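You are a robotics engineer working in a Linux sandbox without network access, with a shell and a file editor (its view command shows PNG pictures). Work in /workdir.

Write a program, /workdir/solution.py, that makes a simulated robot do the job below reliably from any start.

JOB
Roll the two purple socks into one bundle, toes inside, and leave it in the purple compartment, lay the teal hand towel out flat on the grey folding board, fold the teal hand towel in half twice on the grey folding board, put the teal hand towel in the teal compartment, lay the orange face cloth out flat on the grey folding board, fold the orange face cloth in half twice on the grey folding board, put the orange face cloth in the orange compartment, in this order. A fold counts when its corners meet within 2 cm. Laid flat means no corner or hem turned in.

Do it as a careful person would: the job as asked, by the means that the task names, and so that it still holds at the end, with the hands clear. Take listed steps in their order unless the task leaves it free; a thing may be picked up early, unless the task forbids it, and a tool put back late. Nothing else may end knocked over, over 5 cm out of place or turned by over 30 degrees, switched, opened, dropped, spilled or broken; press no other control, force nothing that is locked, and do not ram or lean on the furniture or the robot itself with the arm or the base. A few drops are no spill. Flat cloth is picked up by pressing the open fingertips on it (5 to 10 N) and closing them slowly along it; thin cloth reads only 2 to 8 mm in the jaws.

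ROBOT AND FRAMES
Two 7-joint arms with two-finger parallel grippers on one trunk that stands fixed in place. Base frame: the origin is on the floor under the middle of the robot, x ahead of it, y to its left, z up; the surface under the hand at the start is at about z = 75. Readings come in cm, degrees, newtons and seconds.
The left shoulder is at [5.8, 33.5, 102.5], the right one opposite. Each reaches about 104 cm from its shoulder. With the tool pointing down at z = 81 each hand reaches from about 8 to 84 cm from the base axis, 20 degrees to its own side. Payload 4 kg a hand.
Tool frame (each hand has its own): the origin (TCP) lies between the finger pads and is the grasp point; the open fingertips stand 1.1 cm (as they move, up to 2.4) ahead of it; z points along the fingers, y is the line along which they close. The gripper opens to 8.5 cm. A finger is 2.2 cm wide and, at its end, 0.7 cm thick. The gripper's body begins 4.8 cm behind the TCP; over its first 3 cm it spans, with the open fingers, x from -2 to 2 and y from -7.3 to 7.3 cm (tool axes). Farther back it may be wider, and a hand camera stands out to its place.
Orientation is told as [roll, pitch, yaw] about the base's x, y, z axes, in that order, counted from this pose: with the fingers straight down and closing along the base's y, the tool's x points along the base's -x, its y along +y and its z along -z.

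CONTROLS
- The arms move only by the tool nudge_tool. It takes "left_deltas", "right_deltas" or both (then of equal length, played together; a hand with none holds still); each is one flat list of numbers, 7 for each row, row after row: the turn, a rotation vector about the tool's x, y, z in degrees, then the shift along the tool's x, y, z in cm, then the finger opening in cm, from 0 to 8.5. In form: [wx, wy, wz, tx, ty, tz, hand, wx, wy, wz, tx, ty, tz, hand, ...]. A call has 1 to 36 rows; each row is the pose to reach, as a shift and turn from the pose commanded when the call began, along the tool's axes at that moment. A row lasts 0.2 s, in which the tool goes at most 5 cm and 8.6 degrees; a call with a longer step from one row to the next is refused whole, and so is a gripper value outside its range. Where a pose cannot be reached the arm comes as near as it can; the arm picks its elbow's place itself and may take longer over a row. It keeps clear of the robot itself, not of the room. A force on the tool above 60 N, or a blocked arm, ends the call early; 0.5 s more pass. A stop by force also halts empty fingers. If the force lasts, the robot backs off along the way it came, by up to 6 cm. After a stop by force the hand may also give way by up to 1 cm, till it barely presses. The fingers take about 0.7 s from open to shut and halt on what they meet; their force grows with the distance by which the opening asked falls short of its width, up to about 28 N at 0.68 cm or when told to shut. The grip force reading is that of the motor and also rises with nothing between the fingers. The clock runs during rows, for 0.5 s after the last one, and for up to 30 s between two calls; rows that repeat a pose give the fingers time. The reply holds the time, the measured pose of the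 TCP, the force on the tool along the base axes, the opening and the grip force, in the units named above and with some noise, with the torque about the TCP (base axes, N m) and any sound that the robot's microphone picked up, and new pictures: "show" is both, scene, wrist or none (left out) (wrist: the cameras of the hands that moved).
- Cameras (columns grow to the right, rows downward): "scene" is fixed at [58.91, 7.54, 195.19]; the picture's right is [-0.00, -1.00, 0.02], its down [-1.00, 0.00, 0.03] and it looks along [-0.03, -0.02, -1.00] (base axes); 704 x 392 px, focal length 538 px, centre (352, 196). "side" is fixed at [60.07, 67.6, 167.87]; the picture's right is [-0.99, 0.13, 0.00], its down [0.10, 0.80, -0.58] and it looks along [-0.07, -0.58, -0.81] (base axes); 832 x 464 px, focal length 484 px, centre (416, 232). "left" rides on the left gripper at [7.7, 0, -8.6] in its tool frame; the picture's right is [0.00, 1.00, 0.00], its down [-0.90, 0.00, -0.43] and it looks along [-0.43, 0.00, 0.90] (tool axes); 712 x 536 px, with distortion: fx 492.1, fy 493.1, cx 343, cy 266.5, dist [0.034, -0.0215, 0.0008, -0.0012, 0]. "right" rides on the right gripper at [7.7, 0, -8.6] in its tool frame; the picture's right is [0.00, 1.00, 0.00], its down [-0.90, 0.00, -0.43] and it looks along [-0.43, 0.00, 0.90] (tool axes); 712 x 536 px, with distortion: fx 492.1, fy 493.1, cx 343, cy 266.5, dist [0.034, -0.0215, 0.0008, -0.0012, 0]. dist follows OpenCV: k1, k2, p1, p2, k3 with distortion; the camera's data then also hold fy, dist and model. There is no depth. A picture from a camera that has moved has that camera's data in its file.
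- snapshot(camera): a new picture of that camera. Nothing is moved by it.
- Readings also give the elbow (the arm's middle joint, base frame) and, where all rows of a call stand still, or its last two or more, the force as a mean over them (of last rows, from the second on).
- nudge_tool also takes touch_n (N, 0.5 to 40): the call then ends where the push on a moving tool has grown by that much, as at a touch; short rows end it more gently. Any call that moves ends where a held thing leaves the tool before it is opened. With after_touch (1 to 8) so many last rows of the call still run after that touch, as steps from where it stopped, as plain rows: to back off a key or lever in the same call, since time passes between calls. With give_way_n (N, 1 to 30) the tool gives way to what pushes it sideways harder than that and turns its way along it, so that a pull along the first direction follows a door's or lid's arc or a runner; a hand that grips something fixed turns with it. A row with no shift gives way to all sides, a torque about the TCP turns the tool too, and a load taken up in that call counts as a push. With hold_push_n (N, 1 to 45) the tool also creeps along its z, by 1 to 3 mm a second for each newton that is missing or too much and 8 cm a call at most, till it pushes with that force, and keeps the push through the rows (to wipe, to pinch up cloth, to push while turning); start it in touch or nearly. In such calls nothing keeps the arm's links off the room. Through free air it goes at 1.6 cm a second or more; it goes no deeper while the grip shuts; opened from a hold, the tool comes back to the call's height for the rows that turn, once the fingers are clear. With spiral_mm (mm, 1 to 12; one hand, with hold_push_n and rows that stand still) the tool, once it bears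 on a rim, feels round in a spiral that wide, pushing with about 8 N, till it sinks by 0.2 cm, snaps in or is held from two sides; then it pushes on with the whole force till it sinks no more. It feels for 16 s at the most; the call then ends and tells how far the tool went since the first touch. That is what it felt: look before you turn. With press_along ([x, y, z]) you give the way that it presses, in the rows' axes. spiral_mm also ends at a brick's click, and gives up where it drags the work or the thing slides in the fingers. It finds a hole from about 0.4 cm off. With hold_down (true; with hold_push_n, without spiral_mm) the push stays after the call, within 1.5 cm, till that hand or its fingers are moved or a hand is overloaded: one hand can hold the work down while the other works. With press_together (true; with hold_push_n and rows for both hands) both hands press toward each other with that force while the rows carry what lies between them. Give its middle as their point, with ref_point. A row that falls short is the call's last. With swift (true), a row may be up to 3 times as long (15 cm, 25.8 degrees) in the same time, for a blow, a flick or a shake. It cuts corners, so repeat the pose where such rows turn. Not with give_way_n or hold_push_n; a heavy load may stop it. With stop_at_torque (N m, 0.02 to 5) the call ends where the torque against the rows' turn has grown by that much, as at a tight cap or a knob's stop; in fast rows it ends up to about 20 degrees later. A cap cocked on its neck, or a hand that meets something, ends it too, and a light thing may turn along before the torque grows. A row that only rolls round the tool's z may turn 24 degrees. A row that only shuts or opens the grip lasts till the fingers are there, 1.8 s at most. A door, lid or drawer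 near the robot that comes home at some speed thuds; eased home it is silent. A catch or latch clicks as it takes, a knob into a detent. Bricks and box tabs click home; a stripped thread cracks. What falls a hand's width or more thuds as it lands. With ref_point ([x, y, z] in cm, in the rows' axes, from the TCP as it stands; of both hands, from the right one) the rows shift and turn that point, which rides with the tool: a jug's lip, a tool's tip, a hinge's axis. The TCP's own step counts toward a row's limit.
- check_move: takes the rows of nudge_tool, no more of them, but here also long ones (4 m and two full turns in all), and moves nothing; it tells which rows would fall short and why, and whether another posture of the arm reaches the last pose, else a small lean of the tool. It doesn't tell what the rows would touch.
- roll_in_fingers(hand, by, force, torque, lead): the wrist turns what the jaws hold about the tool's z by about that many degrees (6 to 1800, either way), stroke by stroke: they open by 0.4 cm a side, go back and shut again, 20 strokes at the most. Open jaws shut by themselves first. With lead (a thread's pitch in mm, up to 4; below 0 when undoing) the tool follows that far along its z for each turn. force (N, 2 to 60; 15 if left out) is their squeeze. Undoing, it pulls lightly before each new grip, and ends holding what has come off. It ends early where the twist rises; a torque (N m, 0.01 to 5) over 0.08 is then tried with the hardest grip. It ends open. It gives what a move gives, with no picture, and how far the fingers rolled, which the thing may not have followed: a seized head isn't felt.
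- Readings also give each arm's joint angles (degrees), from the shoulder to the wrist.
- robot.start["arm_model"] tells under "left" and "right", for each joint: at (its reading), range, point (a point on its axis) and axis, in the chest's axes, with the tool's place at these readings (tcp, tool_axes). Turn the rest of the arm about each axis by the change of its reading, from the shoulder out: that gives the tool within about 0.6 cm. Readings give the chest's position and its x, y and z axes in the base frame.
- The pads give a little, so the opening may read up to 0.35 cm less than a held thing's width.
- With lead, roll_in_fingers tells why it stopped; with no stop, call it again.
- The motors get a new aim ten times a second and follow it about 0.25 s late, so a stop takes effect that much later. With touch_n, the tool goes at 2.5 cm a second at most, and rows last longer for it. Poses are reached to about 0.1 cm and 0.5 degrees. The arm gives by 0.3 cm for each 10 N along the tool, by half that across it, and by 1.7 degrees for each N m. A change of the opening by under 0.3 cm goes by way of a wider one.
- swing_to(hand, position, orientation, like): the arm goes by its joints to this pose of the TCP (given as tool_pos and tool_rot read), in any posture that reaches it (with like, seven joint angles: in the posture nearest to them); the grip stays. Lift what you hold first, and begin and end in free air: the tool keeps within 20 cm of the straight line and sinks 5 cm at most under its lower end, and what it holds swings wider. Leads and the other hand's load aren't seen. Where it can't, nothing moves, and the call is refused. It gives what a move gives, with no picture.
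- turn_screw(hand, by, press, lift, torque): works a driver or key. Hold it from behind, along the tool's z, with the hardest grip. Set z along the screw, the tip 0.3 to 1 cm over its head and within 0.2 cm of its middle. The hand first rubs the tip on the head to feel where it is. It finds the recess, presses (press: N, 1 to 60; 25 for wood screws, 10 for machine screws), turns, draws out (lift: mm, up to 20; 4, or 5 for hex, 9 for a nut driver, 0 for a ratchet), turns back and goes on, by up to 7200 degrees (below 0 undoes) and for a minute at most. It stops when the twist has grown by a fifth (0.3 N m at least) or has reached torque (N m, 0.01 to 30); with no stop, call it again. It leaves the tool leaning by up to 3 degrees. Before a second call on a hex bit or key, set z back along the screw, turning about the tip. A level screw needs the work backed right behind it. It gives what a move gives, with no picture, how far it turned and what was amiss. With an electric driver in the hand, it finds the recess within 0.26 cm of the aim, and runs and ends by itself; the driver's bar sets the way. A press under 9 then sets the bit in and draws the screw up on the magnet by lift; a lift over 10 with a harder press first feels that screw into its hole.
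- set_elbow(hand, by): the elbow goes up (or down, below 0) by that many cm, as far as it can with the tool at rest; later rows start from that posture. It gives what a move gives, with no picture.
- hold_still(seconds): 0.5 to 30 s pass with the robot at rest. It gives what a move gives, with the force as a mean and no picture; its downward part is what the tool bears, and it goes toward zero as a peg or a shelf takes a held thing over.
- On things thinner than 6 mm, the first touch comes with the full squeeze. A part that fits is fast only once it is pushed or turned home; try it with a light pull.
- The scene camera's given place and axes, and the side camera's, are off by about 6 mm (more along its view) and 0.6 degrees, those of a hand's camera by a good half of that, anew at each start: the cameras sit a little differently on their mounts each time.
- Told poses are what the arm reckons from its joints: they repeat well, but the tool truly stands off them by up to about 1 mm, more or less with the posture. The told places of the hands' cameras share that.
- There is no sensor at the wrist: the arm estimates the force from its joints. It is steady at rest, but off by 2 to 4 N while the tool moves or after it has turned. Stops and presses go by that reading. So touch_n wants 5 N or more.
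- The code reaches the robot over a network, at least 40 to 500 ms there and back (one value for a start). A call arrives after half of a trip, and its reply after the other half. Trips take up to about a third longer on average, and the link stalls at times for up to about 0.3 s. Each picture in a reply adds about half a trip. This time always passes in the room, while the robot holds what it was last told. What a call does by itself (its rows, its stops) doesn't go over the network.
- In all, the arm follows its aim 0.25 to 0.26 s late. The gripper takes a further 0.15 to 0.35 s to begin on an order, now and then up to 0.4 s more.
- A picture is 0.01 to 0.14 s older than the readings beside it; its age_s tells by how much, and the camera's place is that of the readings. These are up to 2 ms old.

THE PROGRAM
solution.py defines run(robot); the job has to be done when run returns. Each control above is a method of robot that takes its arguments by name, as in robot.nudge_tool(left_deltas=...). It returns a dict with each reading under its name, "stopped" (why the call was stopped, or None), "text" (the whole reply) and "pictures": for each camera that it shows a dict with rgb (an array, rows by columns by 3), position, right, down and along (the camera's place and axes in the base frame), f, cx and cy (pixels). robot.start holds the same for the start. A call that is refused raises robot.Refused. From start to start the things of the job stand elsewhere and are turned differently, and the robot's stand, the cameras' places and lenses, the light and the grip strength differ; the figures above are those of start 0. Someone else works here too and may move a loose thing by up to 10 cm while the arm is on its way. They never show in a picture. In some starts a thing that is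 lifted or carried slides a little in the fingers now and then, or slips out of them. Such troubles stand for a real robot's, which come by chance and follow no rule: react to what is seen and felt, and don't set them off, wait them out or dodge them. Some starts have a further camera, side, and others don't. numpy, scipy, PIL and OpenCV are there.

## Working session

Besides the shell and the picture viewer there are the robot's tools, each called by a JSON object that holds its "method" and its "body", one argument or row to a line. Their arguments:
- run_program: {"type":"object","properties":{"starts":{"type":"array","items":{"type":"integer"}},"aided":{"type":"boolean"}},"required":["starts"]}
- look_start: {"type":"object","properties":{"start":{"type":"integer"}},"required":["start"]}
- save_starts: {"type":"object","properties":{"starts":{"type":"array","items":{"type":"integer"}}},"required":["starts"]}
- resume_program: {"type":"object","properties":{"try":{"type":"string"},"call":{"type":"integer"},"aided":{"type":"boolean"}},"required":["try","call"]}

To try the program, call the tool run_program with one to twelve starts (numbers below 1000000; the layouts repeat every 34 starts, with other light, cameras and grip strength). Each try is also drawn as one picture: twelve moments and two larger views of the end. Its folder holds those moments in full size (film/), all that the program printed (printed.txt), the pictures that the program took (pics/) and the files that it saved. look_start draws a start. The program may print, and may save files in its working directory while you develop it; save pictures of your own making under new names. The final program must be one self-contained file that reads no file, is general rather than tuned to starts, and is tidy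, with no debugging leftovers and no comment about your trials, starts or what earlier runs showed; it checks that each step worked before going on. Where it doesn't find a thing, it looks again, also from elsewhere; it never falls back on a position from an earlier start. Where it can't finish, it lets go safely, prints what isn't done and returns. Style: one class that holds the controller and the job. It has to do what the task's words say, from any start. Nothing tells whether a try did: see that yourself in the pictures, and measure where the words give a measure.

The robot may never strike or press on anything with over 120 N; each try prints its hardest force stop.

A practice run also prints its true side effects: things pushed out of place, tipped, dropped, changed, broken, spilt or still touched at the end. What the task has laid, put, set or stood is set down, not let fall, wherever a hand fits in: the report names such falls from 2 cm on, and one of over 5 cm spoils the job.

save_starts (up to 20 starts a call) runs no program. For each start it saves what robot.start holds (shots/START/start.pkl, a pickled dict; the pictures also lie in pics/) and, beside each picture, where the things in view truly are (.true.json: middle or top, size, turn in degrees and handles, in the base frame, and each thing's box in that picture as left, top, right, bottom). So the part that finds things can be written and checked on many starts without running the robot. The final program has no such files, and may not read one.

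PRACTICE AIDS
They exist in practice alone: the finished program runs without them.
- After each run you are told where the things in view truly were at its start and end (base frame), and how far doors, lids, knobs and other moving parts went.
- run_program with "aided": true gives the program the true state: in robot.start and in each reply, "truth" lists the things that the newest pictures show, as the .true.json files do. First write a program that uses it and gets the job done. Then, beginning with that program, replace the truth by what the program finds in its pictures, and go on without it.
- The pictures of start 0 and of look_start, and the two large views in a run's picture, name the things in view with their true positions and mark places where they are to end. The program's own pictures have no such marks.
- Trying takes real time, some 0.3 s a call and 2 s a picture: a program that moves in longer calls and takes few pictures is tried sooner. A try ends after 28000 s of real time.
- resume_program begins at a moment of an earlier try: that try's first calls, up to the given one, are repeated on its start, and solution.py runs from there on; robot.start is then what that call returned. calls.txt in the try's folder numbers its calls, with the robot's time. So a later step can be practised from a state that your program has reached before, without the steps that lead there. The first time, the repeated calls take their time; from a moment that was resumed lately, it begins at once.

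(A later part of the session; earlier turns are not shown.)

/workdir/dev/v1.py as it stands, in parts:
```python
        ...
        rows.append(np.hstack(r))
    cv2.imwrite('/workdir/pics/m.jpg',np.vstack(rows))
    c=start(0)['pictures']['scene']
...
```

{"method": "run_program", "body": {
  "starts": [1,19,23,5,7,8,10,18,2,9,11,30],
  "aided": true
}}

```text
start 1: the program ran to its end; ended at 366 s after 124 calls; force stops 0; side effects: none; picture: runs/007_start1/film.png
truly, at the start (base frame, cm): purple compartment top [58.9, -50.0, 75.5], turned -90.0 degrees; purple sock middle [64.7, 1.7, 76.5], its own corners (two of the hem, then the upper outer ends) [[51.5, -12.2, 76.8], [72.6, -2.5, 76.3], [73.6, 19.9, 76.4], [65.5, 19.9, 76.7]], the middle of its top edge [62.6, 0.3, 76.4], 100% lying open; purple sock middle [77.5, -4.3, 76.5], its own corners (two of the hem, then the upper outer ends) [[64.3, -18.2, 76.8], [85.4, -8.5, 76.3], [86.4, 13.9, 76.4], [78.3, 13.9, 76.7]], the middle of its top edge [75.4, -5.7, 76.4], 100% lying open; teal hand towel middle [74.4, 32.9, 77.1], its own corners [[62.9, 42.2, 76.2], [65.4, 24.3, 75.7], [80.3, 23.9, 79.9], [83.0, 41.9, 77.6]], 36% lying open; grey folding board top [68.5, -1.2, 76.2], turned -90.0 degrees; teal compartment top [76.1, -41.5, 75.5], turned -90.0 degrees; orange face cloth middle [55.8, 33.3, 77.0], its own corners [[60.9, 41.0, 81.5], [50.0, 42.4, 76.6], [50.7, 28.1, 80.9], [60.9, 24.4, 75.7]], 44% lying open; orange compartment top [58.9, -34.3, 75.5], turned -90.0 degrees; grey folding board middle [68.5, -1.2, 75.6], turned -90.0 degrees; wooden linen sorter middle [67.5, -41.5, 76.6], turned -90.0 degrees; cream wash tray middle [65.9, 33.3, 76.7], turned -91.0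 degrees
truly, at the end (base frame, cm): purple compartment top [58.9, -50.0, 75.5], turned -90.0 degrees; purple sock middle [59.3, -49.4, 78.3], its own corners (two of the hem, then the upper outer ends) [[56.5, -49.4, 80.0], [63.2, -45.3, 80.8], [63.6, -44.2, 76.4], [57.5, -45.1, 76.1]], the middle of its top edge [54.6, -47.7, 79.6], 27% lying open; purple sock middle [57.2, -49.6, 78.0], its own corners (two of the hem, then the upper outer ends) [[54.5, -51.3, 78.3], [61.0, -47.1, 80.4], [62.6, -44.8, 76.0], [56.2, -44.0, 76.3]], the middle of its top edge [52.2, -47.9, 79.0], 25% lying open; teal hand towel middle [76.7, -40.6, 77.0], its own corners [[73.7, -30.4, 75.9], [73.3, -29.6, 76.5], [77.1, -29.4, 76.6], [70.1, -38.4, 75.9]], 30% lying open; grey folding board top [68.5, -1.2, 76.2], turned -90.0 degrees; teal compartment top [76.1, -41.5, 75.5], turned -90.0 degrees; orange face cloth middle [56.4, 33.0, 76.9], its own corners [[64.4, 41.2, 80.4], [50.0, 42.4, 76.5], [50.7, 28.1, 80.8], [65.0, 23.7, 80.4]], 52% lying open; orange compartment top [58.9, -34.3, 75.5], turned -90.0 degrees; wooden linen sorter middle [67.5, -41.5, 76.6], turned -90.0 degrees; purple end cap middle [73.0, -69.0, 77.4], turned -90.0 degrees; cream wash tray middle [65.9, 33.3, 76.7], turned -91.0 degrees; air diffuser middle [60.0, -69.0, 76.9], turned -90.0 degrees; bristle barrel middle [73.0, -78.0, 81.2], turned -90.0 degrees; mica sleeve middle [60.0, -78.0, 80.0], turned -90.0 degrees; folded grey t-shirt middle [57.1, 70.0, 78.1], turned -89.0 degrees; folded grey t-shirt middle [56.6, 69.4, 76.0], turned -91.0 degrees

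start 19: the program ran to its end; ended at 485 s after 158 calls; force stops 0; side effects: none; picture: runs/007_start19/film.png
truly, at the start (base frame, cm): purple compartment top [53.9, -35.0, 75.5], turned -90.0 degrees; purple sock middle [59.7, 16.7, 76.5], its own corners (two of the hem, then the upper outer ends) [[46.5, 2.8, 76.8], [67.6, 12.5, 76.3], [68.6, 34.9, 76.4], [60.5, 34.9, 76.7]], the middle of its top edge [57.6, 15.3, 76.4], 100% lying open; purple sock middle [72.5, 10.7, 76.5], its own corners (two of the hem, then the upper outer ends) [[59.3, -3.2, 76.8], [80.4, 6.5, 76.3], [81.4, 28.9, 76.4], [73.3, 28.9, 76.7]], the middle of its top edge [70.4, 9.3, 76.4], 100% lying open; teal hand towel middle [70.4, 49.7, 77.1], its own corners [[59.0, 59.1, 76.2], [61.4, 41.2, 75.7], [76.3, 40.7, 79.9], [79.1, 58.7, 77.6]], 36% lying open; grey folding board top [63.5, 13.8, 76.2], turned -90.0 degrees; teal compartment top [71.1, -26.5, 75.5], turned -90.0 degrees; orange face cloth middle [51.9, 50.1, 77.0], its own corners [[56.9, 57.9, 81.5], [46.0, 59.3, 76.6], [46.7, 45.0, 80.9], [56.9, 41.3, 75.7]], 45% lying open; orange compartment top [53.9, -19.3, 75.5], turned -90.0 degrees; cream wash tray middle [62.0, 50.1, 76.7], turned -91.0 degrees; folded grey t-shirt middle [52.1, 85.0, 78.1], turned -89.0 degrees; folded grey t-shirt middle [51.6, 84.4, 76.0], turned -91.0 degrees; yellow t-shirt middle [27.7, 81.0, 77.2], its own corners (two of the hem, then the upper outer ends) [[22.6, 78.7, 75.3], [28.1, 81.6, 75.2], [30.9, 74.8, 75.1], [23.3, 92.5, 75.1]], the middle of its top edge [32.2, 84.5, 75.2], 22% lying open; grey folding board middle [63.5, 13.8, 75.6], turned -90.0 degrees
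truly, at the end (base frame, cm): purple compartment top [53.9, -35.0, 75.5], turned -90.0 degrees; purple sock middle [54.3, -35.1, 77.8], its own corners (two of the hem, then the upper outer ends) [[51.7, -37.3, 79.5], [58.6, -32.2, 78.7], [60.0, -29.4, 76.2], [52.6, -28.9, 76.5]], the middle of its top edge [49.9, -33.8, 80.1], 33% lying open; purple sock middle [52.8, -36.0, 77.9], its own corners (two of the hem, then the upper outer ends) [[51.5, -37.8, 78.8], [57.5, -35.9, 78.4], [56.9, -31.7, 76.2], [50.0, -32.0, 77.5]], the middle of its top edge [48.3, -37.4, 78.0], 21% lying open; teal hand towel middle [71.2, -25.8, 76.8], its own corners [[63.4, -15.0, 75.9], [67.7, -15.1, 76.7], [67.0, -16.6, 77.1], [64.4, -19.2, 76.5]], 29% lying open; grey folding board top [63.5, 13.8, 76.2], turned -90.0 degrees; teal compartment top [71.1, -26.5, 75.5], turned -90.0 degrees; orange face cloth middle [52.2, 50.1, 76.9], its own corners [[59.5, 57.7, 80.8], [46.0, 59.3, 76.5], [46.7, 45.0, 80.8], [56.9, 41.3, 75.6]], 50% lying open; orange compartment top [53.9, -19.3, 75.5], turned -90.0 degrees; wooden linen sorter middle [62.5, -26.5, 76.6], turned -90.0 degrees; purple end cap middle [68.0, -54.0, 77.4], turned -90.0 degrees; cream wash tray middle [62.0, 50.1, 76.7], turned -91.0 degrees; air diffuser middle [55.0, -54.0, 76.9], turned -90.0 degrees; mica sleeve middle [55.0, -63.0, 80.0], turned -90.0 degrees; folded grey t-shirt middle [52.1, 85.0, 78.1], turned -89.0 degrees; folded grey t-shirt middle [51.6, 84.4, 76.0], turned -91.0 degrees; purple brush handle middle [56.9, -76.0, 87.2], turned -90.0 degrees

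start 23: the program ran to its end; ended at 395 s after 146 calls; force stops 1, the hardest at 60 N; side effects: none; picture: runs/007_start23/film.png
truly, at the start (base frame, cm): purple compartment top [43.9, -50.0, 75.5], turned -90.0 degrees; purple sock middle [49.7, 1.7, 76.5], its own corners (two of the hem, then the upper outer ends) [[36.5, -12.2, 76.8], [57.6, -2.5, 76.3], [58.6, 19.9, 76.4], [50.5, 19.9, 76.7]], the middle of its top edge [47.6, 0.3, 76.4], 100% lying open; purple sock middle [62.5, -4.3, 76.5], its own corners (two of the hem, then the upper outer ends) [[49.3, -18.2, 76.8], [70.4, -8.5, 76.3], [71.4, 13.9, 76.4], [63.3, 13.9, 76.7]], the middle of its top edge [60.4, -5.7, 76.4], 100% lying open; teal hand towel middle [59.9, 33.2, 77.1], its own corners [[48.1, 42.1, 76.2], [51.3, 24.3, 75.7], [66.2, 24.5, 79.9], [68.2, 42.6, 77.6]], 36% lying open; grey folding board top [53.5, -1.2, 76.2], turned -90.0 degrees; teal compartment top [61.1, -41.5, 75.5], turned -90.0 degrees; orange face cloth middle [41.4, 32.8, 77.0], its own corners [[46.1, 40.8, 81.5], [35.1, 41.7, 76.6], [36.5, 27.5, 80.9], [46.8, 24.2, 75.7]], 44% lying open; orange compartment top [43.9, -34.3, 75.5], turned -90.0 degrees; grey folding board middle [53.5, -1.2, 75.6], turned -90.0 degrees; cream wash tray middle [51.5, 33.2, 76.7], turned -88.0 degrees
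truly, at the end (base frame, cm): purple compartment top [43.9, -50.0, 75.5], turned -90.0 degrees; purple sock middle [43.5, -50.1, 77.8], its own corners (two of the hem, then the upper outer ends) [[41.3, -50.5, 77.0], [42.3, -46.0, 76.6], [50.2, -50.9, 75.8], [46.1, -53.7, 79.5]], the middle of its top edge [40.5, -54.1, 75.8], 30% lying open; purple sock middle [42.5, -51.7, 78.2], its own corners (two of the hem, then the upper outer ends) [[40.8, -51.8, 77.9], [43.6, -47.3, 77.8], [46.9, -54.2, 76.8], [45.5, -55.3, 77.5]], the middle of its top edge [38.9, -54.5, 76.4], 26% lying open; teal hand towel middle [59.9, 33.2, 77.1], its own corners [[46.2, 40.9, 75.8], [51.3, 24.3, 75.6], [66.2, 24.5, 79.9], [68.2, 42.6, 77.5]], 37% lying open; grey folding board top [53.5, -1.2, 76.2], turned -90.0 degrees; teal compartment top [61.1, -41.5, 75.5], turned -90.0 degrees; orange face cloth middle [67.7, 11.7, 77.4], its own corners [[73.3, 23.4, 75.3], [69.5, 0.8, 76.5], [74.7, 14.9, 78.1], [74.7, 7.4, 78.9]], 38% lying open; orange compartment top [43.9, -34.3, 75.5], turned -90.0 degrees; grey folding board middle [53.5, -1.2, 75.6], turned -90.0 degrees; cream wash tray middle [51.5, 33.2, 76.7], turned -88.0 degrees

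start 5: the program ran to its end; ended at 333 s after 93 calls; force stops 0; side effects: none; picture: runs/007_start5/film.png
truly, at the start (base frame, cm): purple compartment top [58.9, -50.0, 75.5], turned -90.0 degrees; purple sock middle [64.7, 1.7, 76.5], its own corners (two of the hem, then the upper outer ends) [[51.5, -12.2, 76.8], [72.6, -2.5, 76.3], [73.6, 19.9, 76.4], [65.5, 19.9, 76.7]], the middle of its top edge [62.6, 0.3, 76.4], 100% lying open; purple sock middle [77.5, -4.3, 76.5], its own corners (two of the hem, then the upper outer ends) [[64.3, -18.2, 76.8], [85.4, -8.5, 76.3], [86.4, 13.9, 76.4], [78.3, 13.9, 76.7]], the middle of its top edge [75.4, -5.7, 76.4], 100% lying open; teal hand towel middle [77.0, 32.6, 77.1], its own corners [[66.2, 42.7, 76.2], [67.4, 24.6, 75.7], [82.3, 23.2, 79.9], [86.3, 41.0, 77.6]], 36% lying open; grey folding board top [68.5, -1.2, 76.2], turned -90.0 degrees; teal compartment top [76.1, -41.5, 75.5], turned -90.0 degrees; orange face cloth middle [58.5, 34.2, 77.0], its own corners [[64.1, 41.6, 81.5], [53.3, 43.8, 76.6], [53.1, 29.5, 80.9], [63.0, 25.0, 75.7]], 44% lying open; orange compartment top [58.9, -34.3, 75.5], turned -90.0 degrees; cream wash tray middle [68.6, 33.5, 76.7], turned -95.0 degrees; grey folding board middle [68.5, -1.2, 75.6], turned -90.0 degrees; folded grey t-shirt middle [57.1, 70.0, 78.1], turned -89.0 degrees; folded grey t-shirt middle [56.6, 69.4, 76.0], turned -91.0 degrees; yellow t-shirt middle [32.7, 66.0, 77.2], its own corners (two of the hem, then the upper outer ends) [[27.6, 63.7, 75.3], [33.1, 66.6, 75.2], [35.9, 59.8, 75.1], [28.3, 77.5, 75.1]], the middle of its top edge [37.2, 69.5, 75.2], 22% lying open
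truly, at the end (base frame, cm): purple compartment top [58.9, -50.0, 75.5], turned -90.0 degrees; purple sock middle [70.6, 65.4, 77.1], its own corners (two of the hem, then the upper outer ends) [[64.4, 57.7, 77.5], [69.3, 65.1, 75.1], [66.5, 73.7, 79.3], [66.2, 69.2, 81.7]], the middle of its top edge [74.0, 63.4, 75.3], 47% lying open; purple sock middle [54.3, -70.9, 77.3], its own corners (two of the hem, then the upper outer ends) [[45.0, -74.0, 75.2], [54.2, -78.7, 76.3], [64.1, -62.8, 76.4], [56.6, -61.2, 77.1]], the middle of its top edge [53.8, -72.1, 77.1], 59% lying open; teal hand towel middle [56.7, -3.6, 77.7], its own corners [[63.0, 0.4, 76.5], [53.6, 19.0, 77.7], [46.6, -14.0, 76.5], [65.3, -23.1, 76.8]], 42% lying open; grey folding board top [68.5, -1.2, 76.2], turned -90.0 degrees; teal compartment top [76.1, -41.6, 75.5], turned -90.0 degrees; orange face cloth middle [58.9, 34.1, 76.9], its own corners [[67.2, 41.8, 80.8], [53.3, 43.8, 76.5], [53.1, 29.5, 80.8], [63.2, 25.0, 75.7]], 49% lying open; orange compartment top [58.9, -34.3, 75.5], turned -90.0 degrees; cream wash tray middle [68.6, 33.5, 76.7], turned -95.0 degrees; wooden linen sorter middle [67.5, -41.6, 76.6], turned -90.0 degrees; grey folding board middle [68.5, -1.2, 75.6], turned -90.0 degrees

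start 7: the program ran to its end; ended at 405 s after 109 calls; force stops 0; side effects: none; picture: runs/007_start7/film.png
truly, at the start (base frame, cm): purple compartment top [53.9, -40.0, 75.5], turned -90.0 degrees; purple sock middle [59.7, 11.7, 76.5], its own corners (two of the hem, then the upper outer ends) [[46.5, -2.2, 76.8], [67.6, 7.5, 76.3], [68.6, 29.9, 76.4], [60.5, 29.9, 76.7]], the middle of its top edge [57.6, 10.3, 76.4], 100% lying open; purple sock middle [72.5, 5.7, 76.5], its own corners (two of the hem, then the upper outer ends) [[59.3, -8.2, 76.8], [80.4, 1.5, 76.3], [81.4, 23.9, 76.4], [73.3, 23.9, 76.7]], the middle of its top edge [70.4, 4.3, 76.4], 100% lying open; teal hand towel middle [70.2, 44.9, 77.1], its own corners [[58.7, 54.3, 76.2], [61.1, 36.3, 75.7], [76.0, 35.9, 79.9], [78.8, 53.9, 77.6]], 36% lying open; grey folding board top [63.5, 8.8, 76.2], turned -90.0 degrees; teal compartment top [71.1, -31.5, 75.5], turned -90.0 degrees; orange face cloth middle [51.6, 45.3, 77.0], its own corners [[56.7, 53.1, 81.5], [45.8, 54.5, 76.6], [46.5, 40.2, 80.9], [56.7, 36.4, 75.7]], 44% lying open; orange compartment top [53.9, -24.3, 75.5], turned -90.0 degrees; grey folding board middle [63.5, 8.8, 75.6], turned -90.0 degrees; wooden linen sorter middle [62.5, -31.5, 76.6], turned -90.0 degrees; cream wash tray middle [61.7, 45.3, 76.7], turned -91.0 degrees
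truly, at the end (base frame, cm): purple compartment top [53.9, -40.0, 75.5], turned -90.0 degrees; purple sock middle [61.2, 74.1, 80.6], its own corners (two of the hem, then the upper outer ends) [[60.9, 72.3, 79.5], [62.5, 75.0, 80.2], [61.1, 82.6, 79.3], [56.4, 78.9, 80.4]], the middle of its top edge [59.1, 69.2, 81.9], 36% lying open; purple sock middle [49.5, -61.0, 77.2], its own corners (two of the hem, then the upper outer ends) [[40.6, -61.5, 75.4], [49.2, -69.6, 76.9], [58.4, -53.0, 76.4], [52.1, -51.2, 77.1]], the middle of its top edge [49.0, -63.2, 78.1], 58% lying open; teal hand towel middle [53.3, 12.1, 77.1], its own corners [[49.6, -11.7, 76.9], [60.0, 4.0, 78.4], [52.8, 35.0, 75.3], [69.7, 17.8, 76.9]], 57% lying open; grey folding board top [63.5, 8.8, 76.2], turned -90.0 degrees; teal compartment top [71.1, -31.5, 75.5], turned -90.0 degrees; orange face cloth middle [52.0, 45.3, 76.9], its own corners [[59.6, 53.1, 80.8], [45.8, 54.5, 76.5], [46.5, 40.2, 80.9], [56.7, 36.4, 75.6]], 49% lying open; orange compartment top [53.9, -24.3, 75.5], turned -90.0 degrees; cream wash tray middle [61.7, 45.3, 76.7], turned -91.0 degrees; wooden linen sorter middle [62.5, -31.5, 76.6], turned -90.0 degrees; grey folding board middle [63.5, 8.8, 75.6], turned -90.0 degrees

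start 8: the program ran to its end; ended at 550 s after 156 calls; force stops 0; side effects: none; picture: runs/007_start8/film.png
truly, at the start (base frame, cm): purple compartment top [48.9, -50.0, 75.5], turned -90.0 degrees; purple sock middle [53.8, 1.5, 76.5], its own corners (two of the hem, then the upper outer ends) [[40.8, -12.6, 76.8], [61.7, -2.5, 76.3], [62.2, 19.9, 76.4], [54.1, 19.7, 76.7]], the middle of its top edge [51.7, 0.1, 76.4], 100% lying open; purple sock middle [66.7, -4.2, 76.5], its own corners (two of the hem, then the upper outer ends) [[53.8, -18.4, 76.8], [74.6, -8.3, 76.3], [75.2, 14.1, 76.4], [67.1, 14.0, 76.7]], the middle of its top edge [64.6, -5.6, 76.4], 100% lying open; teal hand towel middle [65.9, 32.3, 77.1], its own corners [[54.3, 41.4, 76.2], [57.1, 23.5, 75.7], [72.0, 23.3, 79.9], [74.4, 41.4, 77.6]], 36% lying open; grey folding board top [57.6, -1.3, 76.2], turned -89.0 degrees; teal compartment top [66.1, -41.5, 75.5], turned -90.0 degrees; orange face cloth middle [47.4, 32.3, 77.0], its own corners [[52.3, 40.2, 81.5], [41.4, 41.4, 76.6], [42.4, 27.1, 80.9], [52.6, 23.6, 75.7]], 43% lying open; orange compartment top [48.9, -34.3, 75.5], turned -90.0 degrees; cream wash tray middle [57.5, 32.5, 76.7], turned -90.0 degrees; grey folding board middle [57.6, -1.3, 75.6], turned -89.0 degrees; wooden linen sorter middle [57.5, -41.5, 76.6], turned -90.0 degrees
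truly, at the end (base frame, cm): purple compartment top [48.9, -50.0, 75.5], turned -90.0 degrees; purple sock middle [54.4, 64.0, 80.0], its own corners (two of the hem, then the upper outer ends) [[55.4, 65.7, 79.3], [55.7, 64.4, 79.8], [54.9, 72.7, 79.4], [50.2, 69.2, 81.9]], the middle of its top edge [53.6, 60.4, 79.1], 40% lying open; purple sock middle [46.1, -70.2, 77.7], its own corners (two of the hem, then the upper outer ends) [[36.7, -70.3, 75.4], [46.4, -77.9, 77.5], [53.7, -61.6, 76.4], [46.0, -61.0, 77.2]], the middle of its top edge [46.5, -72.6, 80.0], 55% lying open; teal hand towel middle [62.2, -12.8, 77.8], its own corners [[45.5, -21.7, 78.4], [47.6, -0.6, 77.8], [71.0, -14.0, 76.5], [70.9, -8.6, 76.5]], 45% lying open; grey folding board top [57.6, -1.4, 76.2], turned -89.0 degrees; teal compartment top [66.1, -41.5, 75.5], turned -90.0 degrees; orange face cloth middle [47.7, 32.2, 76.9], its own corners [[55.1, 40.5, 80.9], [41.4, 41.3, 76.5], [42.3, 27.0, 80.8], [53.1, 23.5, 75.6]], 49% lying open; orange compartment top [48.9, -34.3, 75.5], turned -90.0 degrees; grey folding board middle [57.6, -1.4, 75.6], turned -89.0 degrees; wooden linen sorter middle [57.5, -41.5, 76.6], turned -90.0 degrees

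start 10: the program ran to its end; ended at 344 s after 105 calls; force stops 0; side effects: none; picture: runs/007_start10/film.png
truly, at the start (base frame, cm): purple compartment top [53.9, -45.0, 75.5], turned -90.0 degrees; purple sock middle [59.7, 6.7, 76.5], its own corners (two of the hem, then the upper outer ends) [[46.5, -7.2, 76.8], [67.6, 2.5, 76.3], [68.6, 24.9, 76.4], [60.5, 24.9, 76.7]], the middle of its top edge [57.6, 5.3, 76.4], 100% lying open; purple sock middle [72.5, 0.7, 76.5], its own corners (two of the hem, then the upper outer ends) [[59.3, -13.2, 76.8], [80.4, -3.5, 76.3], [81.4, 18.9, 76.4], [73.3, 18.9, 76.7]], the middle of its top edge [70.4, -0.7, 76.4], 100% lying open; teal hand towel middle [71.0, 37.8, 77.1], its own corners [[60.5, 48.1, 76.2], [61.2, 30.1, 75.7], [76.0, 28.3, 79.9], [80.4, 46.0, 77.6]], 36% lying open; grey folding board top [63.5, 3.8, 76.2], turned -90.0 degrees; teal compartment top [71.1, -36.5, 75.5], turned -90.0 degrees; orange face cloth middle [52.6, 39.9, 77.0], its own corners [[58.3, 47.2, 81.5], [47.6, 49.6, 76.6], [47.0, 35.3, 80.9], [56.8, 30.6, 75.7]], 45% lying open; orange compartment top [53.9, -29.3, 75.5], turned -90.0 degrees; cream wash tray middle [62.6, 38.9, 76.7], turned -96.0 degrees; grey folding board middle [63.5, 3.8, 75.6], turned -90.0 degrees
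truly, at the end (base frame, cm): purple compartment top [53.9, -45.0, 75.5], turned -90.0 degrees; purple sock middle [61.1, 69.8, 80.4], its own corners (two of the hem, then the upper outer ends) [[57.4, 63.5, 75.1], [65.7, 71.9, 76.3], [61.3, 77.7, 79.8], [58.9, 72.2, 79.3]], the middle of its top edge [62.7, 66.8, 81.9], 33% lying open; purple sock middle [47.9, -66.0, 76.4], its own corners (two of the hem, then the upper outer ends) [[39.9, -68.9, 69.9], [49.1, -73.8, 76.3], [58.3, -56.8, 76.4], [51.8, -55.7, 77.0]], the middle of its top edge [45.9, -67.5, 76.8], 61% lying open; teal hand towel middle [70.4, -36.6, 77.1], its own corners [[63.2, -27.7, 75.9], [64.6, -27.2, 76.7], [67.4, -26.8, 76.8], [64.7, -27.9, 77.2]], 28% lying open; grey folding board top [63.5, 3.8, 76.2], turned -90.0 degrees; teal compartment top [71.1, -36.5, 75.5], turned -90.0 degrees; orange face cloth middle [53.0, 39.7, 76.9], its own corners [[61.3, 47.3, 80.7], [47.6, 49.6, 76.5], [47.0, 35.3, 80.8], [60.2, 28.7, 79.9]], 52% lying open; orange compartment top [53.9, -29.3, 75.5], turned -90.0 degrees; wooden linen sorter middle [62.5, -36.5, 76.6], turned -90.0 degrees; purple end cap middle [68.0, -64.0, 77.4], turned -90.0 degrees; cream wash tray middle [62.6, 38.9, 76.7], turned -96.0 degrees; air diffuser middle [55.0, -64.0, 76.9], turned -90.0 degrees; bristle barrel middle [68.0, -73.0, 81.2], turned -90.0 degrees; mica sleeve middle [55.0, -73.0, 80.0], turned -90.0 degrees; folded grey t-shirt middle [52.1, 75.0, 78.1], turned -89.0 degrees; purple brush handle middle [56.9, -86.0, 87.2], turned -90.0 degrees

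start 18: the program ran to its end; ended at 292 s after 108 calls; force stops 14, the hardest at 60 N; side effects: none; picture: runs/007_start18/film.png
truly, at the start (base frame, cm): purple compartment top [43.9, -40.0, 75.5], turned -90.0 degrees; purple sock middle [49.7, 11.7, 76.5], its own corners (two of the hem, then the upper outer ends) [[36.5, -2.2, 76.8], [57.6, 7.5, 76.3], [58.6, 29.9, 76.4], [50.5, 29.9, 76.7]], the middle of its top edge [47.6, 10.3, 76.4], 100% lying open; purple sock middle [62.5, 5.7, 76.5], its own corners (two of the hem, then the upper outer ends) [[49.3, -8.2, 76.8], [70.4, 1.5, 76.3], [71.4, 23.9, 76.4], [63.3, 23.9, 76.7]], the middle of its top edge [60.4, 4.3, 76.4], 100% lying open; teal hand towel middle [62.7, 45.2, 77.1], its own corners [[51.1, 54.3, 76.2], [53.9, 36.5, 75.7], [68.8, 36.3, 79.9], [71.2, 54.3, 77.6]], 36% lying open; grey folding board top [53.5, 8.8, 76.2], turned -90.0 degrees; teal compartment top [61.1, -31.5, 75.5], turned -90.0 degrees; orange face cloth middle [44.2, 45.3, 77.0], its own corners [[49.1, 53.1, 81.5], [38.2, 54.4, 76.6], [39.1, 40.1, 80.9], [49.4, 36.5, 75.7]], 44% lying open; orange compartment top [43.9, -24.3, 75.5], turned -90.0 degrees; cream wash tray middle [54.3, 45.4, 76.7], turned -90.0 degrees; grey folding board middle [53.5, 8.8, 75.6], turned -90.0 degrees
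truly, at the end (base frame, cm): purple compartment top [43.9, -40.0, 75.5], turned -90.0 degrees; purple sock middle [52.1, 75.5, 79.2], its own corners (two of the hem, then the upper outer ends) [[44.1, 72.6, 79.3], [58.1, 79.5, 75.1], [47.4, 83.4, 80.9], [46.2, 78.1, 79.3]], the middle of its top edge [54.7, 72.3, 76.6], 47% lying open; purple sock middle [40.3, -61.0, 77.3], its own corners (two of the hem, then the upper outer ends) [[29.8, -65.0, 75.8], [44.8, -65.7, 78.0], [48.2, -50.1, 75.9], [40.8, -49.5, 76.5]], the middle of its top edge [40.0, -64.7, 77.4], 60% lying open; teal hand towel middle [69.0, 4.3, 77.6], its own corners [[69.5, 12.5, 76.5], [69.4, 24.9, 76.5], [69.0, -7.2, 76.5], [70.4, -15.0, 75.9]], 40% lying open; grey folding board top [53.5, 8.8, 76.2], turned -90.0 degrees; teal compartment top [61.1, -31.5, 75.5], turned -90.0 degrees; orange face cloth middle [44.5, 45.3, 76.9], its own corners [[51.5, 53.4, 81.1], [38.2, 54.4, 76.5], [39.1, 40.1, 80.8], [49.4, 36.5, 75.7]], 50% lying open; orange compartment top [43.9, -24.3, 75.5], turned -90.0 degrees; grey folding board middle [53.5, 8.8, 75.6], turned -90.0 degrees; wooden linen sorter middle [52.5, -31.5, 76.6], turned -90.0 degrees; cream wash tray middle [54.3, 45.4, 76.7], turned -90.0 degrees

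start 2: the program ran to its end; ended at 328 s after 94 calls; force stops 0; side effects: none; picture: runs/007_start2/film.png
truly, at the start (base frame, cm): purple compartment top [53.9, -45.0, 75.5], turned -90.0 degrees; purple sock middle [59.7, 6.7, 76.5], its own corners (two of the hem, then the upper outer ends) [[46.5, -7.2, 76.8], [67.6, 2.5, 76.3], [68.6, 24.9, 76.4], [60.5, 24.9, 76.7]], the middle of its top edge [57.6, 5.3, 76.4], 100% lying open; purple sock middle [72.5, 0.7, 76.5], its own corners (two of the hem, then the upper outer ends) [[59.3, -13.2, 76.8], [80.4, -3.5, 76.3], [81.4, 18.9, 76.4], [73.3, 18.9, 76.7]], the middle of its top edge [70.4, -0.7, 76.4], 100% lying open; teal hand towel middle [71.2, 38.8, 77.1], its own corners [[60.2, 48.6, 76.2], [61.8, 30.6, 75.7], [76.7, 29.5, 79.9], [80.3, 47.4, 77.6]], 36% lying open; grey folding board top [63.5, 3.8, 76.2], turned -90.0 degrees; teal compartment top [71.1, -36.5, 75.5], turned -90.0 degrees; orange face cloth middle [52.7, 40.0, 77.0], its own corners [[58.1, 47.5, 81.5], [47.3, 49.4, 76.6], [47.4, 35.1, 80.9], [57.4, 30.9, 75.7]], 45% lying open; orange compartment top [53.9, -29.3, 75.5], turned -90.0 degrees; cream wash tray middle [62.8, 39.5, 76.7], turned -94.0 degrees; grey folding board middle [63.5, 3.8, 75.6], turned -90.0 degrees; folded grey t-shirt middle [52.1, 75.0, 78.1], turned -89.0 degrees; folded grey t-shirt middle [51.6, 74.4, 76.0], turned -91.0 degrees
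truly, at the end (base frame, cm): purple compartment top [53.9, -45.0, 75.5], turned -90.0 degrees; purple sock middle [60.4, 70.8, 80.2], its own corners (two of the hem, then the upper outer ends) [[61.8, 70.9, 79.6], [61.9, 72.0, 80.6], [58.2, 79.2, 79.5], [54.6, 73.7, 81.1]], the middle of its top edge [59.2, 65.2, 81.0], 37% lying open; purple sock middle [50.4, -65.6, 77.7], its own corners (two of the hem, then the upper outer ends) [[42.7, -68.1, 75.7], [50.1, -72.4, 78.6], [58.6, -58.6, 76.4], [51.4, -56.6, 77.3]], the middle of its top edge [51.1, -67.0, 78.1], 49% lying open; teal hand towel middle [71.1, 38.7, 77.1], its own corners [[58.4, 47.7, 75.8], [61.8, 30.6, 75.6], [76.7, 29.5, 79.8], [80.3, 47.4, 77.5]], 37% lying open; grey folding board top [63.5, 3.8, 76.2], turned -90.0 degrees; teal compartment top [71.1, -36.5, 75.5], turned -90.0 degrees; orange face cloth middle [57.3, 0.5, 76.6], its own corners [[69.7, -12.6, 76.5], [45.2, -10.8, 77.0], [45.6, 12.4, 76.6], [67.9, 12.3, 76.7]], 95% lying open; orange compartment top [53.9, -29.3, 75.5], turned -90.0 degrees; grey folding board middle [63.5, 3.8, 75.6], turned -90.0 degrees; wooden linen sorter middle [62.5, -36.5, 76.6], turned -90.0 degrees; cream wash tray middle [62.8, 39.5, 76.7], turned -94.0 degrees

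start 9: the program ran to its end; ended at 242 s after 95 calls; force stops 8, the hardest at 60 N; side effects: none; picture: runs/007_start9/film.png
truly, at the start (base frame, cm): purple compartment top [43.9, -45.0, 75.5], turned -90.0 degrees; purple sock middle [49.7, 6.7, 76.5], its own corners (two of the hem, then the upper outer ends) [[36.5, -7.2, 76.8], [57.6, 2.5, 76.3], [58.6, 24.9, 76.4], [50.5, 24.9, 76.7]], the middle of its top edge [47.6, 5.3, 76.4], 100% lying open; purple sock middle [62.5, 0.7, 76.5], its own corners (two of the hem, then the upper outer ends) [[49.3, -13.2, 76.8], [70.4, -3.5, 76.3], [71.4, 18.9, 76.4], [63.3, 18.9, 76.7]], the middle of its top edge [60.4, -0.7, 76.4], 100% lying open; teal hand towel middle [62.8, 36.9, 77.1], its own corners [[51.5, 46.4, 76.2], [53.7, 28.5, 75.7], [68.6, 27.8, 79.9], [71.6, 45.8, 77.6]], 36% lying open; grey folding board top [53.5, 3.8, 76.2], turned -90.0 degrees; teal compartment top [61.1, -36.5, 75.5], turned -90.0 degrees; orange face cloth middle [44.3, 37.6, 77.0], its own corners [[49.4, 45.3, 81.5], [38.6, 46.8, 76.6], [39.1, 32.5, 80.9], [49.2, 28.7, 75.7]], 45% lying open; orange compartment top [43.9, -29.3, 75.5], turned -90.0 degrees; grey folding board middle [53.5, 3.8, 75.6], turned -90.0 degrees; cream wash tray middle [54.4, 37.4, 76.7], turned -92.0 degrees; wooden linen sorter middle [52.5, -36.5, 76.6], turned -90.0 degrees
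truly, at the end (base frame, cm): purple compartment top [43.9, -45.0, 75.5], turned -90.0 degrees; purple sock middle [50.1, 7.1, 76.5], its own corners (two of the hem, then the upper outer ends) [[37.5, -6.6, 76.7], [57.2, 4.1, 77.3], [59.1, 23.2, 76.4], [51.6, 23.9, 77.3]], the middle of its top edge [48.1, 6.1, 76.3], 92% lying open; purple sock middle [40.5, -66.1, 77.4], its own corners (two of the hem, then the upper outer ends) [[30.0, -65.1, 75.3], [42.2, -71.0, 76.6], [48.8, -59.7, 76.4], [41.9, -57.4, 77.3]], the middle of its top edge [41.7, -67.4, 79.0], 54% lying open; teal hand towel middle [62.7, 36.9, 77.1], its own corners [[49.9, 45.6, 75.7], [53.7, 28.5, 75.6], [68.6, 27.8, 79.9], [71.6, 45.8, 77.5]], 37% lying open; grey folding board top [53.5, 3.8, 76.2], turned -90.0 degrees; teal compartment top [61.1, -36.5, 75.5], turned -90.0 degrees; orange face cloth middle [67.5, 4.0, 77.5], its own corners [[67.6, 3.4, 76.5], [69.6, -11.7, 76.5], [70.0, 2.3, 76.5], [68.3, 20.8, 76.5]], 50% lying open; orange compartment top [43.9, -29.3, 75.5], turned -90.0 degrees; grey folding board middle [53.5, 3.8, 75.6], turned -90.0 degrees; cream wash tray middle [54.4, 37.4, 76.7], turned -92.0 degrees; wooden linen sorter middle [52.5, -36.5, 76.6], turned -90.0 degrees

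start 11: the program ran to its end; ended at 477 s after 160 calls; force stops 0; side effects: none; picture: runs/007_start11/film.png
truly, at the start (base frame, cm): purple compartment top [58.9, -45.0, 75.5], turned -90.0 degrees; purple sock middle [64.0, 6.5, 76.5], its own corners (two of the hem, then the upper outer ends) [[50.5, -7.1, 76.8], [71.7, 2.1, 76.3], [73.2, 24.5, 76.4], [65.1, 24.6, 76.7]], the middle of its top edge [61.9, 5.1, 76.4], 100% lying open; purple sock middle [76.7, 0.3, 76.5], its own corners (two of the hem, then the upper outer ends) [[63.2, -13.4, 76.8], [84.4, -4.1, 76.3], [85.9, 18.2, 76.4], [77.8, 18.4, 76.7]], the middle of its top edge [74.5, -1.1, 76.4], 100% lying open; teal hand towel middle [74.1, 38.0, 77.1], its own corners [[62.1, 46.6, 76.2], [65.6, 28.9, 75.7], [80.5, 29.3, 79.9], [82.2, 47.5, 77.6]], 35% lying open; grey folding board top [67.7, 3.5, 76.2], turned -91.0 degrees; teal compartment top [76.1, -36.5, 75.5], turned -90.0 degrees; orange face cloth middle [55.6, 37.3, 77.0], its own corners [[60.1, 45.3, 81.5], [49.2, 46.1, 76.6], [50.7, 31.9, 80.9], [61.1, 28.7, 75.7]], 44% lying open; orange compartment top [58.9, -29.3, 75.5], turned -90.0 degrees; grey folding board middle [67.7, 3.5, 75.6], turned -91.0 degrees; wooden linen sorter middle [67.5, -36.5, 76.6], turned -90.0 degrees; cream wash tray middle [65.6, 37.9, 76.7], turned -88.0 degrees
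truly, at the end (base frame, cm): purple compartment top [58.9, -45.0, 75.5], turned -90.0 degrees; purple sock middle [67.2, 68.7, 79.4], its own corners (two of the hem, then the upper outer ends) [[62.3, 65.1, 77.1], [72.9, 73.6, 75.1], [64.5, 76.9, 80.0], [63.1, 72.7, 79.3]], the middle of its top edge [69.7, 66.4, 75.7], 35% lying open; purple sock middle [52.0, -65.5, 75.8], its own corners (two of the hem, then the upper outer ends) [[46.1, -65.0, 68.1], [53.6, -73.3, 76.5], [61.9, -55.4, 76.3], [55.3, -54.5, 76.4]], the middle of its top edge [50.5, -69.3, 76.7], 61% lying open; teal hand towel middle [74.0, 38.0, 77.1], its own corners [[60.6, 45.7, 75.7], [65.6, 28.9, 75.7], [80.5, 29.3, 79.9], [82.2, 47.5, 77.5]], 36% lying open; grey folding board top [67.7, 3.5, 76.2], turned -91.0 degrees; teal compartment top [76.1, -36.5, 75.5], turned -90.0 degrees; orange face cloth middle [64.3, -0.7, 76.6], its own corners [[52.9, 11.1, 76.5], [52.4, -12.7, 76.5], [76.1, -12.6, 76.5], [75.5, 12.0, 76.5]], 96% lying open; orange compartment top [58.9, -29.3, 75.5], turned -90.0 degrees; grey folding board middle [67.7, 3.5, 75.6], turned -91.0 degrees; wooden linen sorter middle [67.5, -36.5, 76.6], turned -90.0 degrees

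start 30: the program ran to its end; ended at 301 s after 82 calls; force stops 2, the hardest at 60 N; side effects: none; picture: runs/007_start30/film.png
truly, at the start (base frame, cm): purple compartment top [48.9, -50.0, 75.5], turned -90.0 degrees; purple sock middle [54.7, 1.7, 76.5], its own corners (two of the hem, then the upper outer ends) [[41.5, -12.2, 76.8], [62.6, -2.5, 76.3], [63.6, 19.9, 76.4], [55.5, 19.9, 76.7]], the middle of its top edge [52.6, 0.3, 76.4], 100% lying open; purple sock middle [67.5, -4.3, 76.5], its own corners (two of the hem, then the upper outer ends) [[54.3, -18.2, 76.8], [75.4, -8.5, 76.3], [76.4, 13.9, 76.4], [68.3, 13.9, 76.7]], the middle of its top edge [65.4, -5.7, 76.4], 100% lying open; teal hand towel middle [67.1, 34.4, 77.1], its own corners [[55.6, 43.6, 76.2], [58.2, 25.7, 75.7], [73.2, 25.5, 79.9], [75.7, 43.6, 77.6]], 36% lying open; grey folding board top [58.5, -1.2, 76.2], turned -90.0 degrees; teal compartment top [66.1, -41.5, 75.5], turned -90.0 degrees; orange face cloth middle [48.6, 34.5, 77.0], its own corners [[53.5, 42.4, 81.5], [42.6, 43.7, 76.6], [43.5, 29.4, 80.9], [53.8, 25.8, 75.7]], 44% lying open; orange compartment top [48.9, -34.3, 75.5], turned -90.0 degrees; cream wash tray middle [58.7, 34.7, 76.7], turned -90.0 degrees; grey folding board middle [58.5, -1.2, 75.6], turned -90.0 degrees; folded grey t-shirt middle [47.1, 70.0, 78.1], turned -89.0 degrees
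truly, at the end (base frame, cm): purple compartment top [48.9, -50.0, 75.5], turned -90.0 degrees; purple sock middle [54.6, 66.1, 81.1], its own corners (two of the hem, then the upper outer ends) [[52.9, 59.9, 77.0], [58.1, 67.8, 79.3], [54.7, 74.1, 79.8], [52.0, 70.3, 79.3]], the middle of its top edge [57.0, 64.7, 81.6], 30% lying open; purple sock middle [44.5, -70.6, 77.6], its own corners (two of the hem, then the upper outer ends) [[35.0, -75.0, 75.2], [44.6, -77.8, 78.0], [54.0, -61.5, 76.4], [46.3, -60.6, 77.0]], the middle of its top edge [42.5, -72.4, 77.8], 55% lying open; teal hand towel middle [67.1, 34.4, 77.1], its own corners [[53.8, 42.8, 75.9], [58.2, 25.7, 75.6], [73.2, 25.5, 79.8], [75.7, 43.6, 77.5]], 37% lying open; grey folding board top [58.5, -1.2, 76.2], turned -90.0 degrees; teal compartment top [66.1, -41.5, 75.5], turned -90.0 degrees; orange face cloth middle [51.0, -31.8, 77.4], its own corners [[56.0, -23.0, 79.6], [46.4, -29.1, 79.9], [42.8, -27.1, 76.0], [51.4, -21.5, 78.7]], 36% lying open; orange compartment top [48.9, -34.3, 75.5], turned -90.0 degrees; wooden linen sorter middle [57.5, -41.5, 76.6], turned -90.0 degrees; cream wash tray middle [58.7, 34.7, 76.7], turned -90.0 degrees; air diffuser middle [50.0, -69.0, 76.9], turned -90.0 degrees; purple end cap middle [63.0, -69.0, 77.4], turned -90.0 degrees; folded grey t-shirt middle [47.1, 70.0, 78.1], turned -89.0 degrees; folded grey t-shirt middle [46.6, 69.4, 76.0], turned -91.0 degrees
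```

```bash
cd /workdir && for d in runs/007_*; do echo "$d $(grep SURVEY $d/log.txt | sed 's/.*fit//' | cut -c1-140) $(grep 'BOARD ERR' $d/log.txt | sed 's/.*ERR//') | $(tail -2 $d/log.txt | grep -E 'Gave|Error' | cut -c1-80) fail $(grep -c 'PINCH FAILED' $d/log.txt) moved $(grep -c MOVED $d/log.txt) $(grep -E '^\[' $d/log.txt | tail -1 | cut -c1-14)"; done; cat runs/007_*/log.txt | grep '  !' | sed 's/.*  ! //; s/[0-9.]\+/N/g' | cut -c1-110 | sort | uniq -c | sort -rn | head -14; grep -B1 'stopped in' runs/007_start{9,23,30}/log.txt | grep -B1 -v 'as much as\|left the tool' | grep -v '^--' | cut -c15-220 | tail -12
```

```text
runs/007_start1  [0.01, -0.12, -0.14, 18.52, 21.36, 0.18, -0.34, -0.37, 0.01, 0.15, 0.34, -0.21, 0.32, 0.45, -0.02, -0.16, 0.16] rms 0.009 458  [-0.0, -0.08, 0.0] 0.14 |  fail 0 moved 0 [365.7 1774 #1
runs/007_start10  [-0.25, 0.33, -0.09, 18.35, 21.55, 0.12, -0.15, -0.84, -0.06, 0.01, -0.06, -0.23, -0.17, 0.04, -0.64, -0.31, 0.08] rms 0.014 458  [0.25, -0.02, 0.04] 0.09 |  fail 0 moved 0 [344.4 1187 #1
runs/007_start11  [1.69, -0.94, -3.3, 18.46, 21.34, -0.34, 0.26, -0.04, -0.2, 0.15, -0.01, -0.11, -0.49, -0.28, 0.0, -0.37, -0.08] rms 0.011 455  [-0.02, -0.12, 0.0] 0.3 | <run_path>.GaveUp: the orange cloth could not be laid flat fail 3 moved 0 [477.2 1648 #1
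runs/007_start18  [1.14, 0.4, 0.2, 18.42, 21.26, 0.03, 0.13, 0.07, 0.19, 0.03, 0.06, 0.06, -0.36, -0.09, 0.31, -0.13, -0.31] rms 0.011 472  [-0.14, -0.1, 0.0] -0.2 | <run_path>.GaveUp: the teal cloth could not be laid flat fail 6 moved 0 [292.1  810 #1
runs/007_start19  [1.26, 0.74, 0.12, 18.58, 21.36, -0.02, 0.0, 0.43, -0.06, -0.02, -0.1, -0.03, -0.24, -0.89, 0.13, -0.3, -0.14] rms 0.008 468  [-0.26, 0.06, 0.06] -0.12 |  fail 1 moved 0 [485.3 2174 #1
runs/007_start2  [0.08, 0.66, -0.21, 18.54, 21.54, 0.22, 0.28, -0.66, 0.22, -0.13, 0.08, 0.14, 0.15, 0.13, -0.2, 0.26, 0.07] rms 0.013 455  [-0.08, 0.14, 0.01] 0.21 | <run_path>.GaveUp: the orange cloth could not be laid flat fail 2 moved 0 [328.3 1183 #9
runs/007_start23  [1.0, 0.24, 0.17, 18.73, 21.51, -0.04, -0.06, -0.79, -0.37, 0.1, -0.39, -0.04, -0.31, -0.67, -0.24, 0.11, -0.55] rms 0.013 466  [0.0, 0.06, 0.06] -0.17 | <run_path>.GaveUp: the orange cloth could not be laid flat fail 8 moved 0 [394.9 1813 #1
runs/007_start30  [1.03, -0.32, 0.14, 18.36, 21.52, -0.37, 0.39, -0.1, -0.15, -0.15, -0.08, -0.19, -0.4, -0.28, -0.14, 0.15, 0.16] rms 0.010 462  [-0.03, 0.12, -0.03] -0.14 |  fail 2 moved 0 [300.2  937 #8
runs/007_start5  [-0.44, 0.3, 1.98, 18.51, 21.33, 0.17, 0.07, 0.49, 0.08, 0.15, -0.14, -0.26, 0.33, -0.18, -0.25, -0.12, -0.14] rms 0.010 447  [-0.07, -0.01, 0.0] 0.02 | <run_path>.GaveUp: the teal cloth could not be laid flat fail 4 moved 0 [333.2 1189 #9
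runs/007_start7  [-1.08, -0.79, -0.04, 18.18, 21.48, -0.12, 0.08, -0.25, -0.06, -0.07, 0.1, -0.08, 0.05, 0.47, 0.01, -0.0, 0.24] rms 0.008 441  [0.08, 0.09, 0.02] 0.04 | <run_path>.GaveUp: the teal cloth could not be laid flat fail 0 moved 0 [405.4 1566 #1
runs/007_start8  [-0.92, -0.44, -0.98, 18.62, 21.44, -0.22, -0.22, -0.14, -0.35, -0.04, -0.11, -0.1, 0.19, -1.16, -0.38, 0.42, 0.09] rms 0.018 440  [0.0, 0.17, 0.07] -0.02 | <run_path>.GaveUp: the teal cloth could not be laid flat fail 0 moved 0 [549.5 2178 #1
runs/007_start9  [0.47, 0.24, -0.21, 18.59, 21.32, -0.48, -0.21, 0.48, 0.53, 0.3, 0.1, -0.07, -0.05, -0.87, -0.12, 0.0, 0.11] rms 0.018 461  [-0.47, 0.06, 0.01] 0.21 | <run_path>.GaveUp: the orange cloth could not be laid flat fail 8 moved 0 [242.2  665 #9
    212 stops so far: N, the hardest at N N
     38 stopped in row N (left hand): the force on the tool changed by as much as was asked; the commanded pose now li
     33 stopped in row N (right hand): the force on the tool changed by as much as was asked; the commanded pose now l
     17 stopped in row N (right hand): the force on the tool passed its limit at N N (the readings are from after the 
     10 stopped in row N (left hand): the held thing left the tool; the commanded pose is now the measured one
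      8 stopped in row N (left hand): the force on the tool passed its limit at N N (the readings are from after the s
      8 stopped in row N (left hand): the arm was blocked (hand on something outside); the commanded pose is now the m
      6 stopped in row N (right hand): the held thing left the tool; the commanded pose is now the measured one
      6 stopped in row N (right hand): the arm was blocked (hand on something outside); the commanded pose is now the 
      2 stops so far: N
      2 left hand out of reach, approached as far as the arm can: row N (row N: the arm would meet the other arm; shor
      1 the right forearm leant on something, up to N N
      1 stopped in row N (left hand): the arm was blocked (hand on the other arm); the commanded pose is now the measu
      1 right hand out of reach, approached as far as the arm can: row N (row N: the arm would meet the other arm; sho
30/log.txt-[ 33.7   34 #7]  . nudge touch_n 21 r [-12.8   2.9   2.7] F [-1  0  3] o0.00 j 30,47,-19,89,20,46,31
30/log.txt:[ 33.7   34 #7]    ! stopped in row 11 (right hand): the force on the tool changed by as much as was asked; the commanded pose now lies on the row's line, as far along as the tool got
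30/log.txt-[137.1  418 #34]  . nudge touch_n 19 l [ 5.8 16.4 32.2] F [ 0 -3  0] o0.56 j -6,48,-54,39,24,95,61 19 r [  6.1 -14.2  32. ] F [1 2 0] o0.32 j 4,43,-13,38,-6,95,75
30/log.txt:[137.1  418 #34]    ! stopped in row 15 (left hand): the force on the tool changed by as much as was asked; the commanded pose now lies on the row's line, as far along as the tool got
30/log.txt-[168.7  544 #42]  . nudge touch_n 19 l [ 6.  11.5 32.1] F [ 0 -1  0] o0.56 j 1,50,-52,33,26,98,58 19 r [ 6.1 -9.5 32.2] F [0 2 1] o0.44 j 16,44,10,35,-22,98,77
30/log.txt:[168.7  544 #42]    ! stopped in row 5 (right hand): the force on the tool changed by as much as was asked; the commanded pose now lies on the row's line, as far along as the tool got
30/log.txt-[200.0  652 #50]  . nudge touch_n 18 l [ 6.1 12.4 32.1] F [ 0 -4  0] o0.48 j 0,50,-51,34,25,98,59 18 r [  5.9 -10.2  32.2] F [0 1 0] o0.28 j 15,43,8,37,-20,96,77
30/log.txt:[200.0  652 #50]    ! stopped in row 6 (left hand): the force on the tool changed by as much as was asked; the commanded pose now lies on the row's line, as far along as the tool got
30/log.txt-[216.6  691 #55]    ! stops so far: 1, the hardest at 60 N
30/log.txt:[216.6  691 #55]    ! stopped in row 4 (right hand): the force on the tool passed its limit at 60 N (the readings are from after the stop); the commanded pose is now the measured one
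30/log.txt-[227.8  712 #59]    ! stops so far: 2, the hardest at 60 N
30/log.txt:[227.8  712 #59]    ! stopped in row 3 (right hand): the force on the tool passed its limit at 60 N (the readings are from after the stop); the commanded pose is now the measured one
```

```bash
cd /workdir && cat > dev/sheet.py <<'E'
"""contact sheet of the plans of runs, one row per run: sheet.py PATTERN WIDTH COLS dirs..."""
import sys,glob,cv2,numpy as np,json,re
pat,w,cols=sys.argv[1],int(sys.argv[2]),int(sys.argv[3]); rows=[]
for d in sys.argv[4:]:
    R={r['k']:r for r in map(json.loads,open(d+'/data.jsonl')) if 'col' in r}; row=[]
    for f in sorted(glob.glob(d+'/d[0-9]*')):
        if not re.search(pat,f.split('/')[-1]): continue
        im=cv2.imread(f); k=int(f.split('/')[-1][1:4])
        if k in R and f.endswith('png'):
            for t in R[k]['true']:
                for i,c in enumerate(t['c']): cv2.circle(im,(int((64-c[1])*10-R[k]['col']),int((24-c[0])*10)),max(4,1100//w),[(0,0,255),(0,255,0),(255,0,0),(255,0,255)][i],-1)
        im=cv2.resize(im,(w,w*25//27),interpolation=cv2.INTER_AREA); cv2.putText(im,d.split('start')[-1]+':'+f.split('/')[-1][1:-4],(2,11),0,.38,(0,255,255),1); row.append(im)
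    while len(row)%cols: row.append(row[0]*0)
    rows+=[np.hstack(row[i:i+cols]) for i in range(0,len(row),cols)]
cv2.imwrite('/workdir/pics/m.jpg',np.vstack(rows),[1,90])
E
python3 dev/sheet.py '(flat|f1|f2)look' 165 12 runs/007_start{1,19,5,7,10,2,30}
```

```text
(no output)
```

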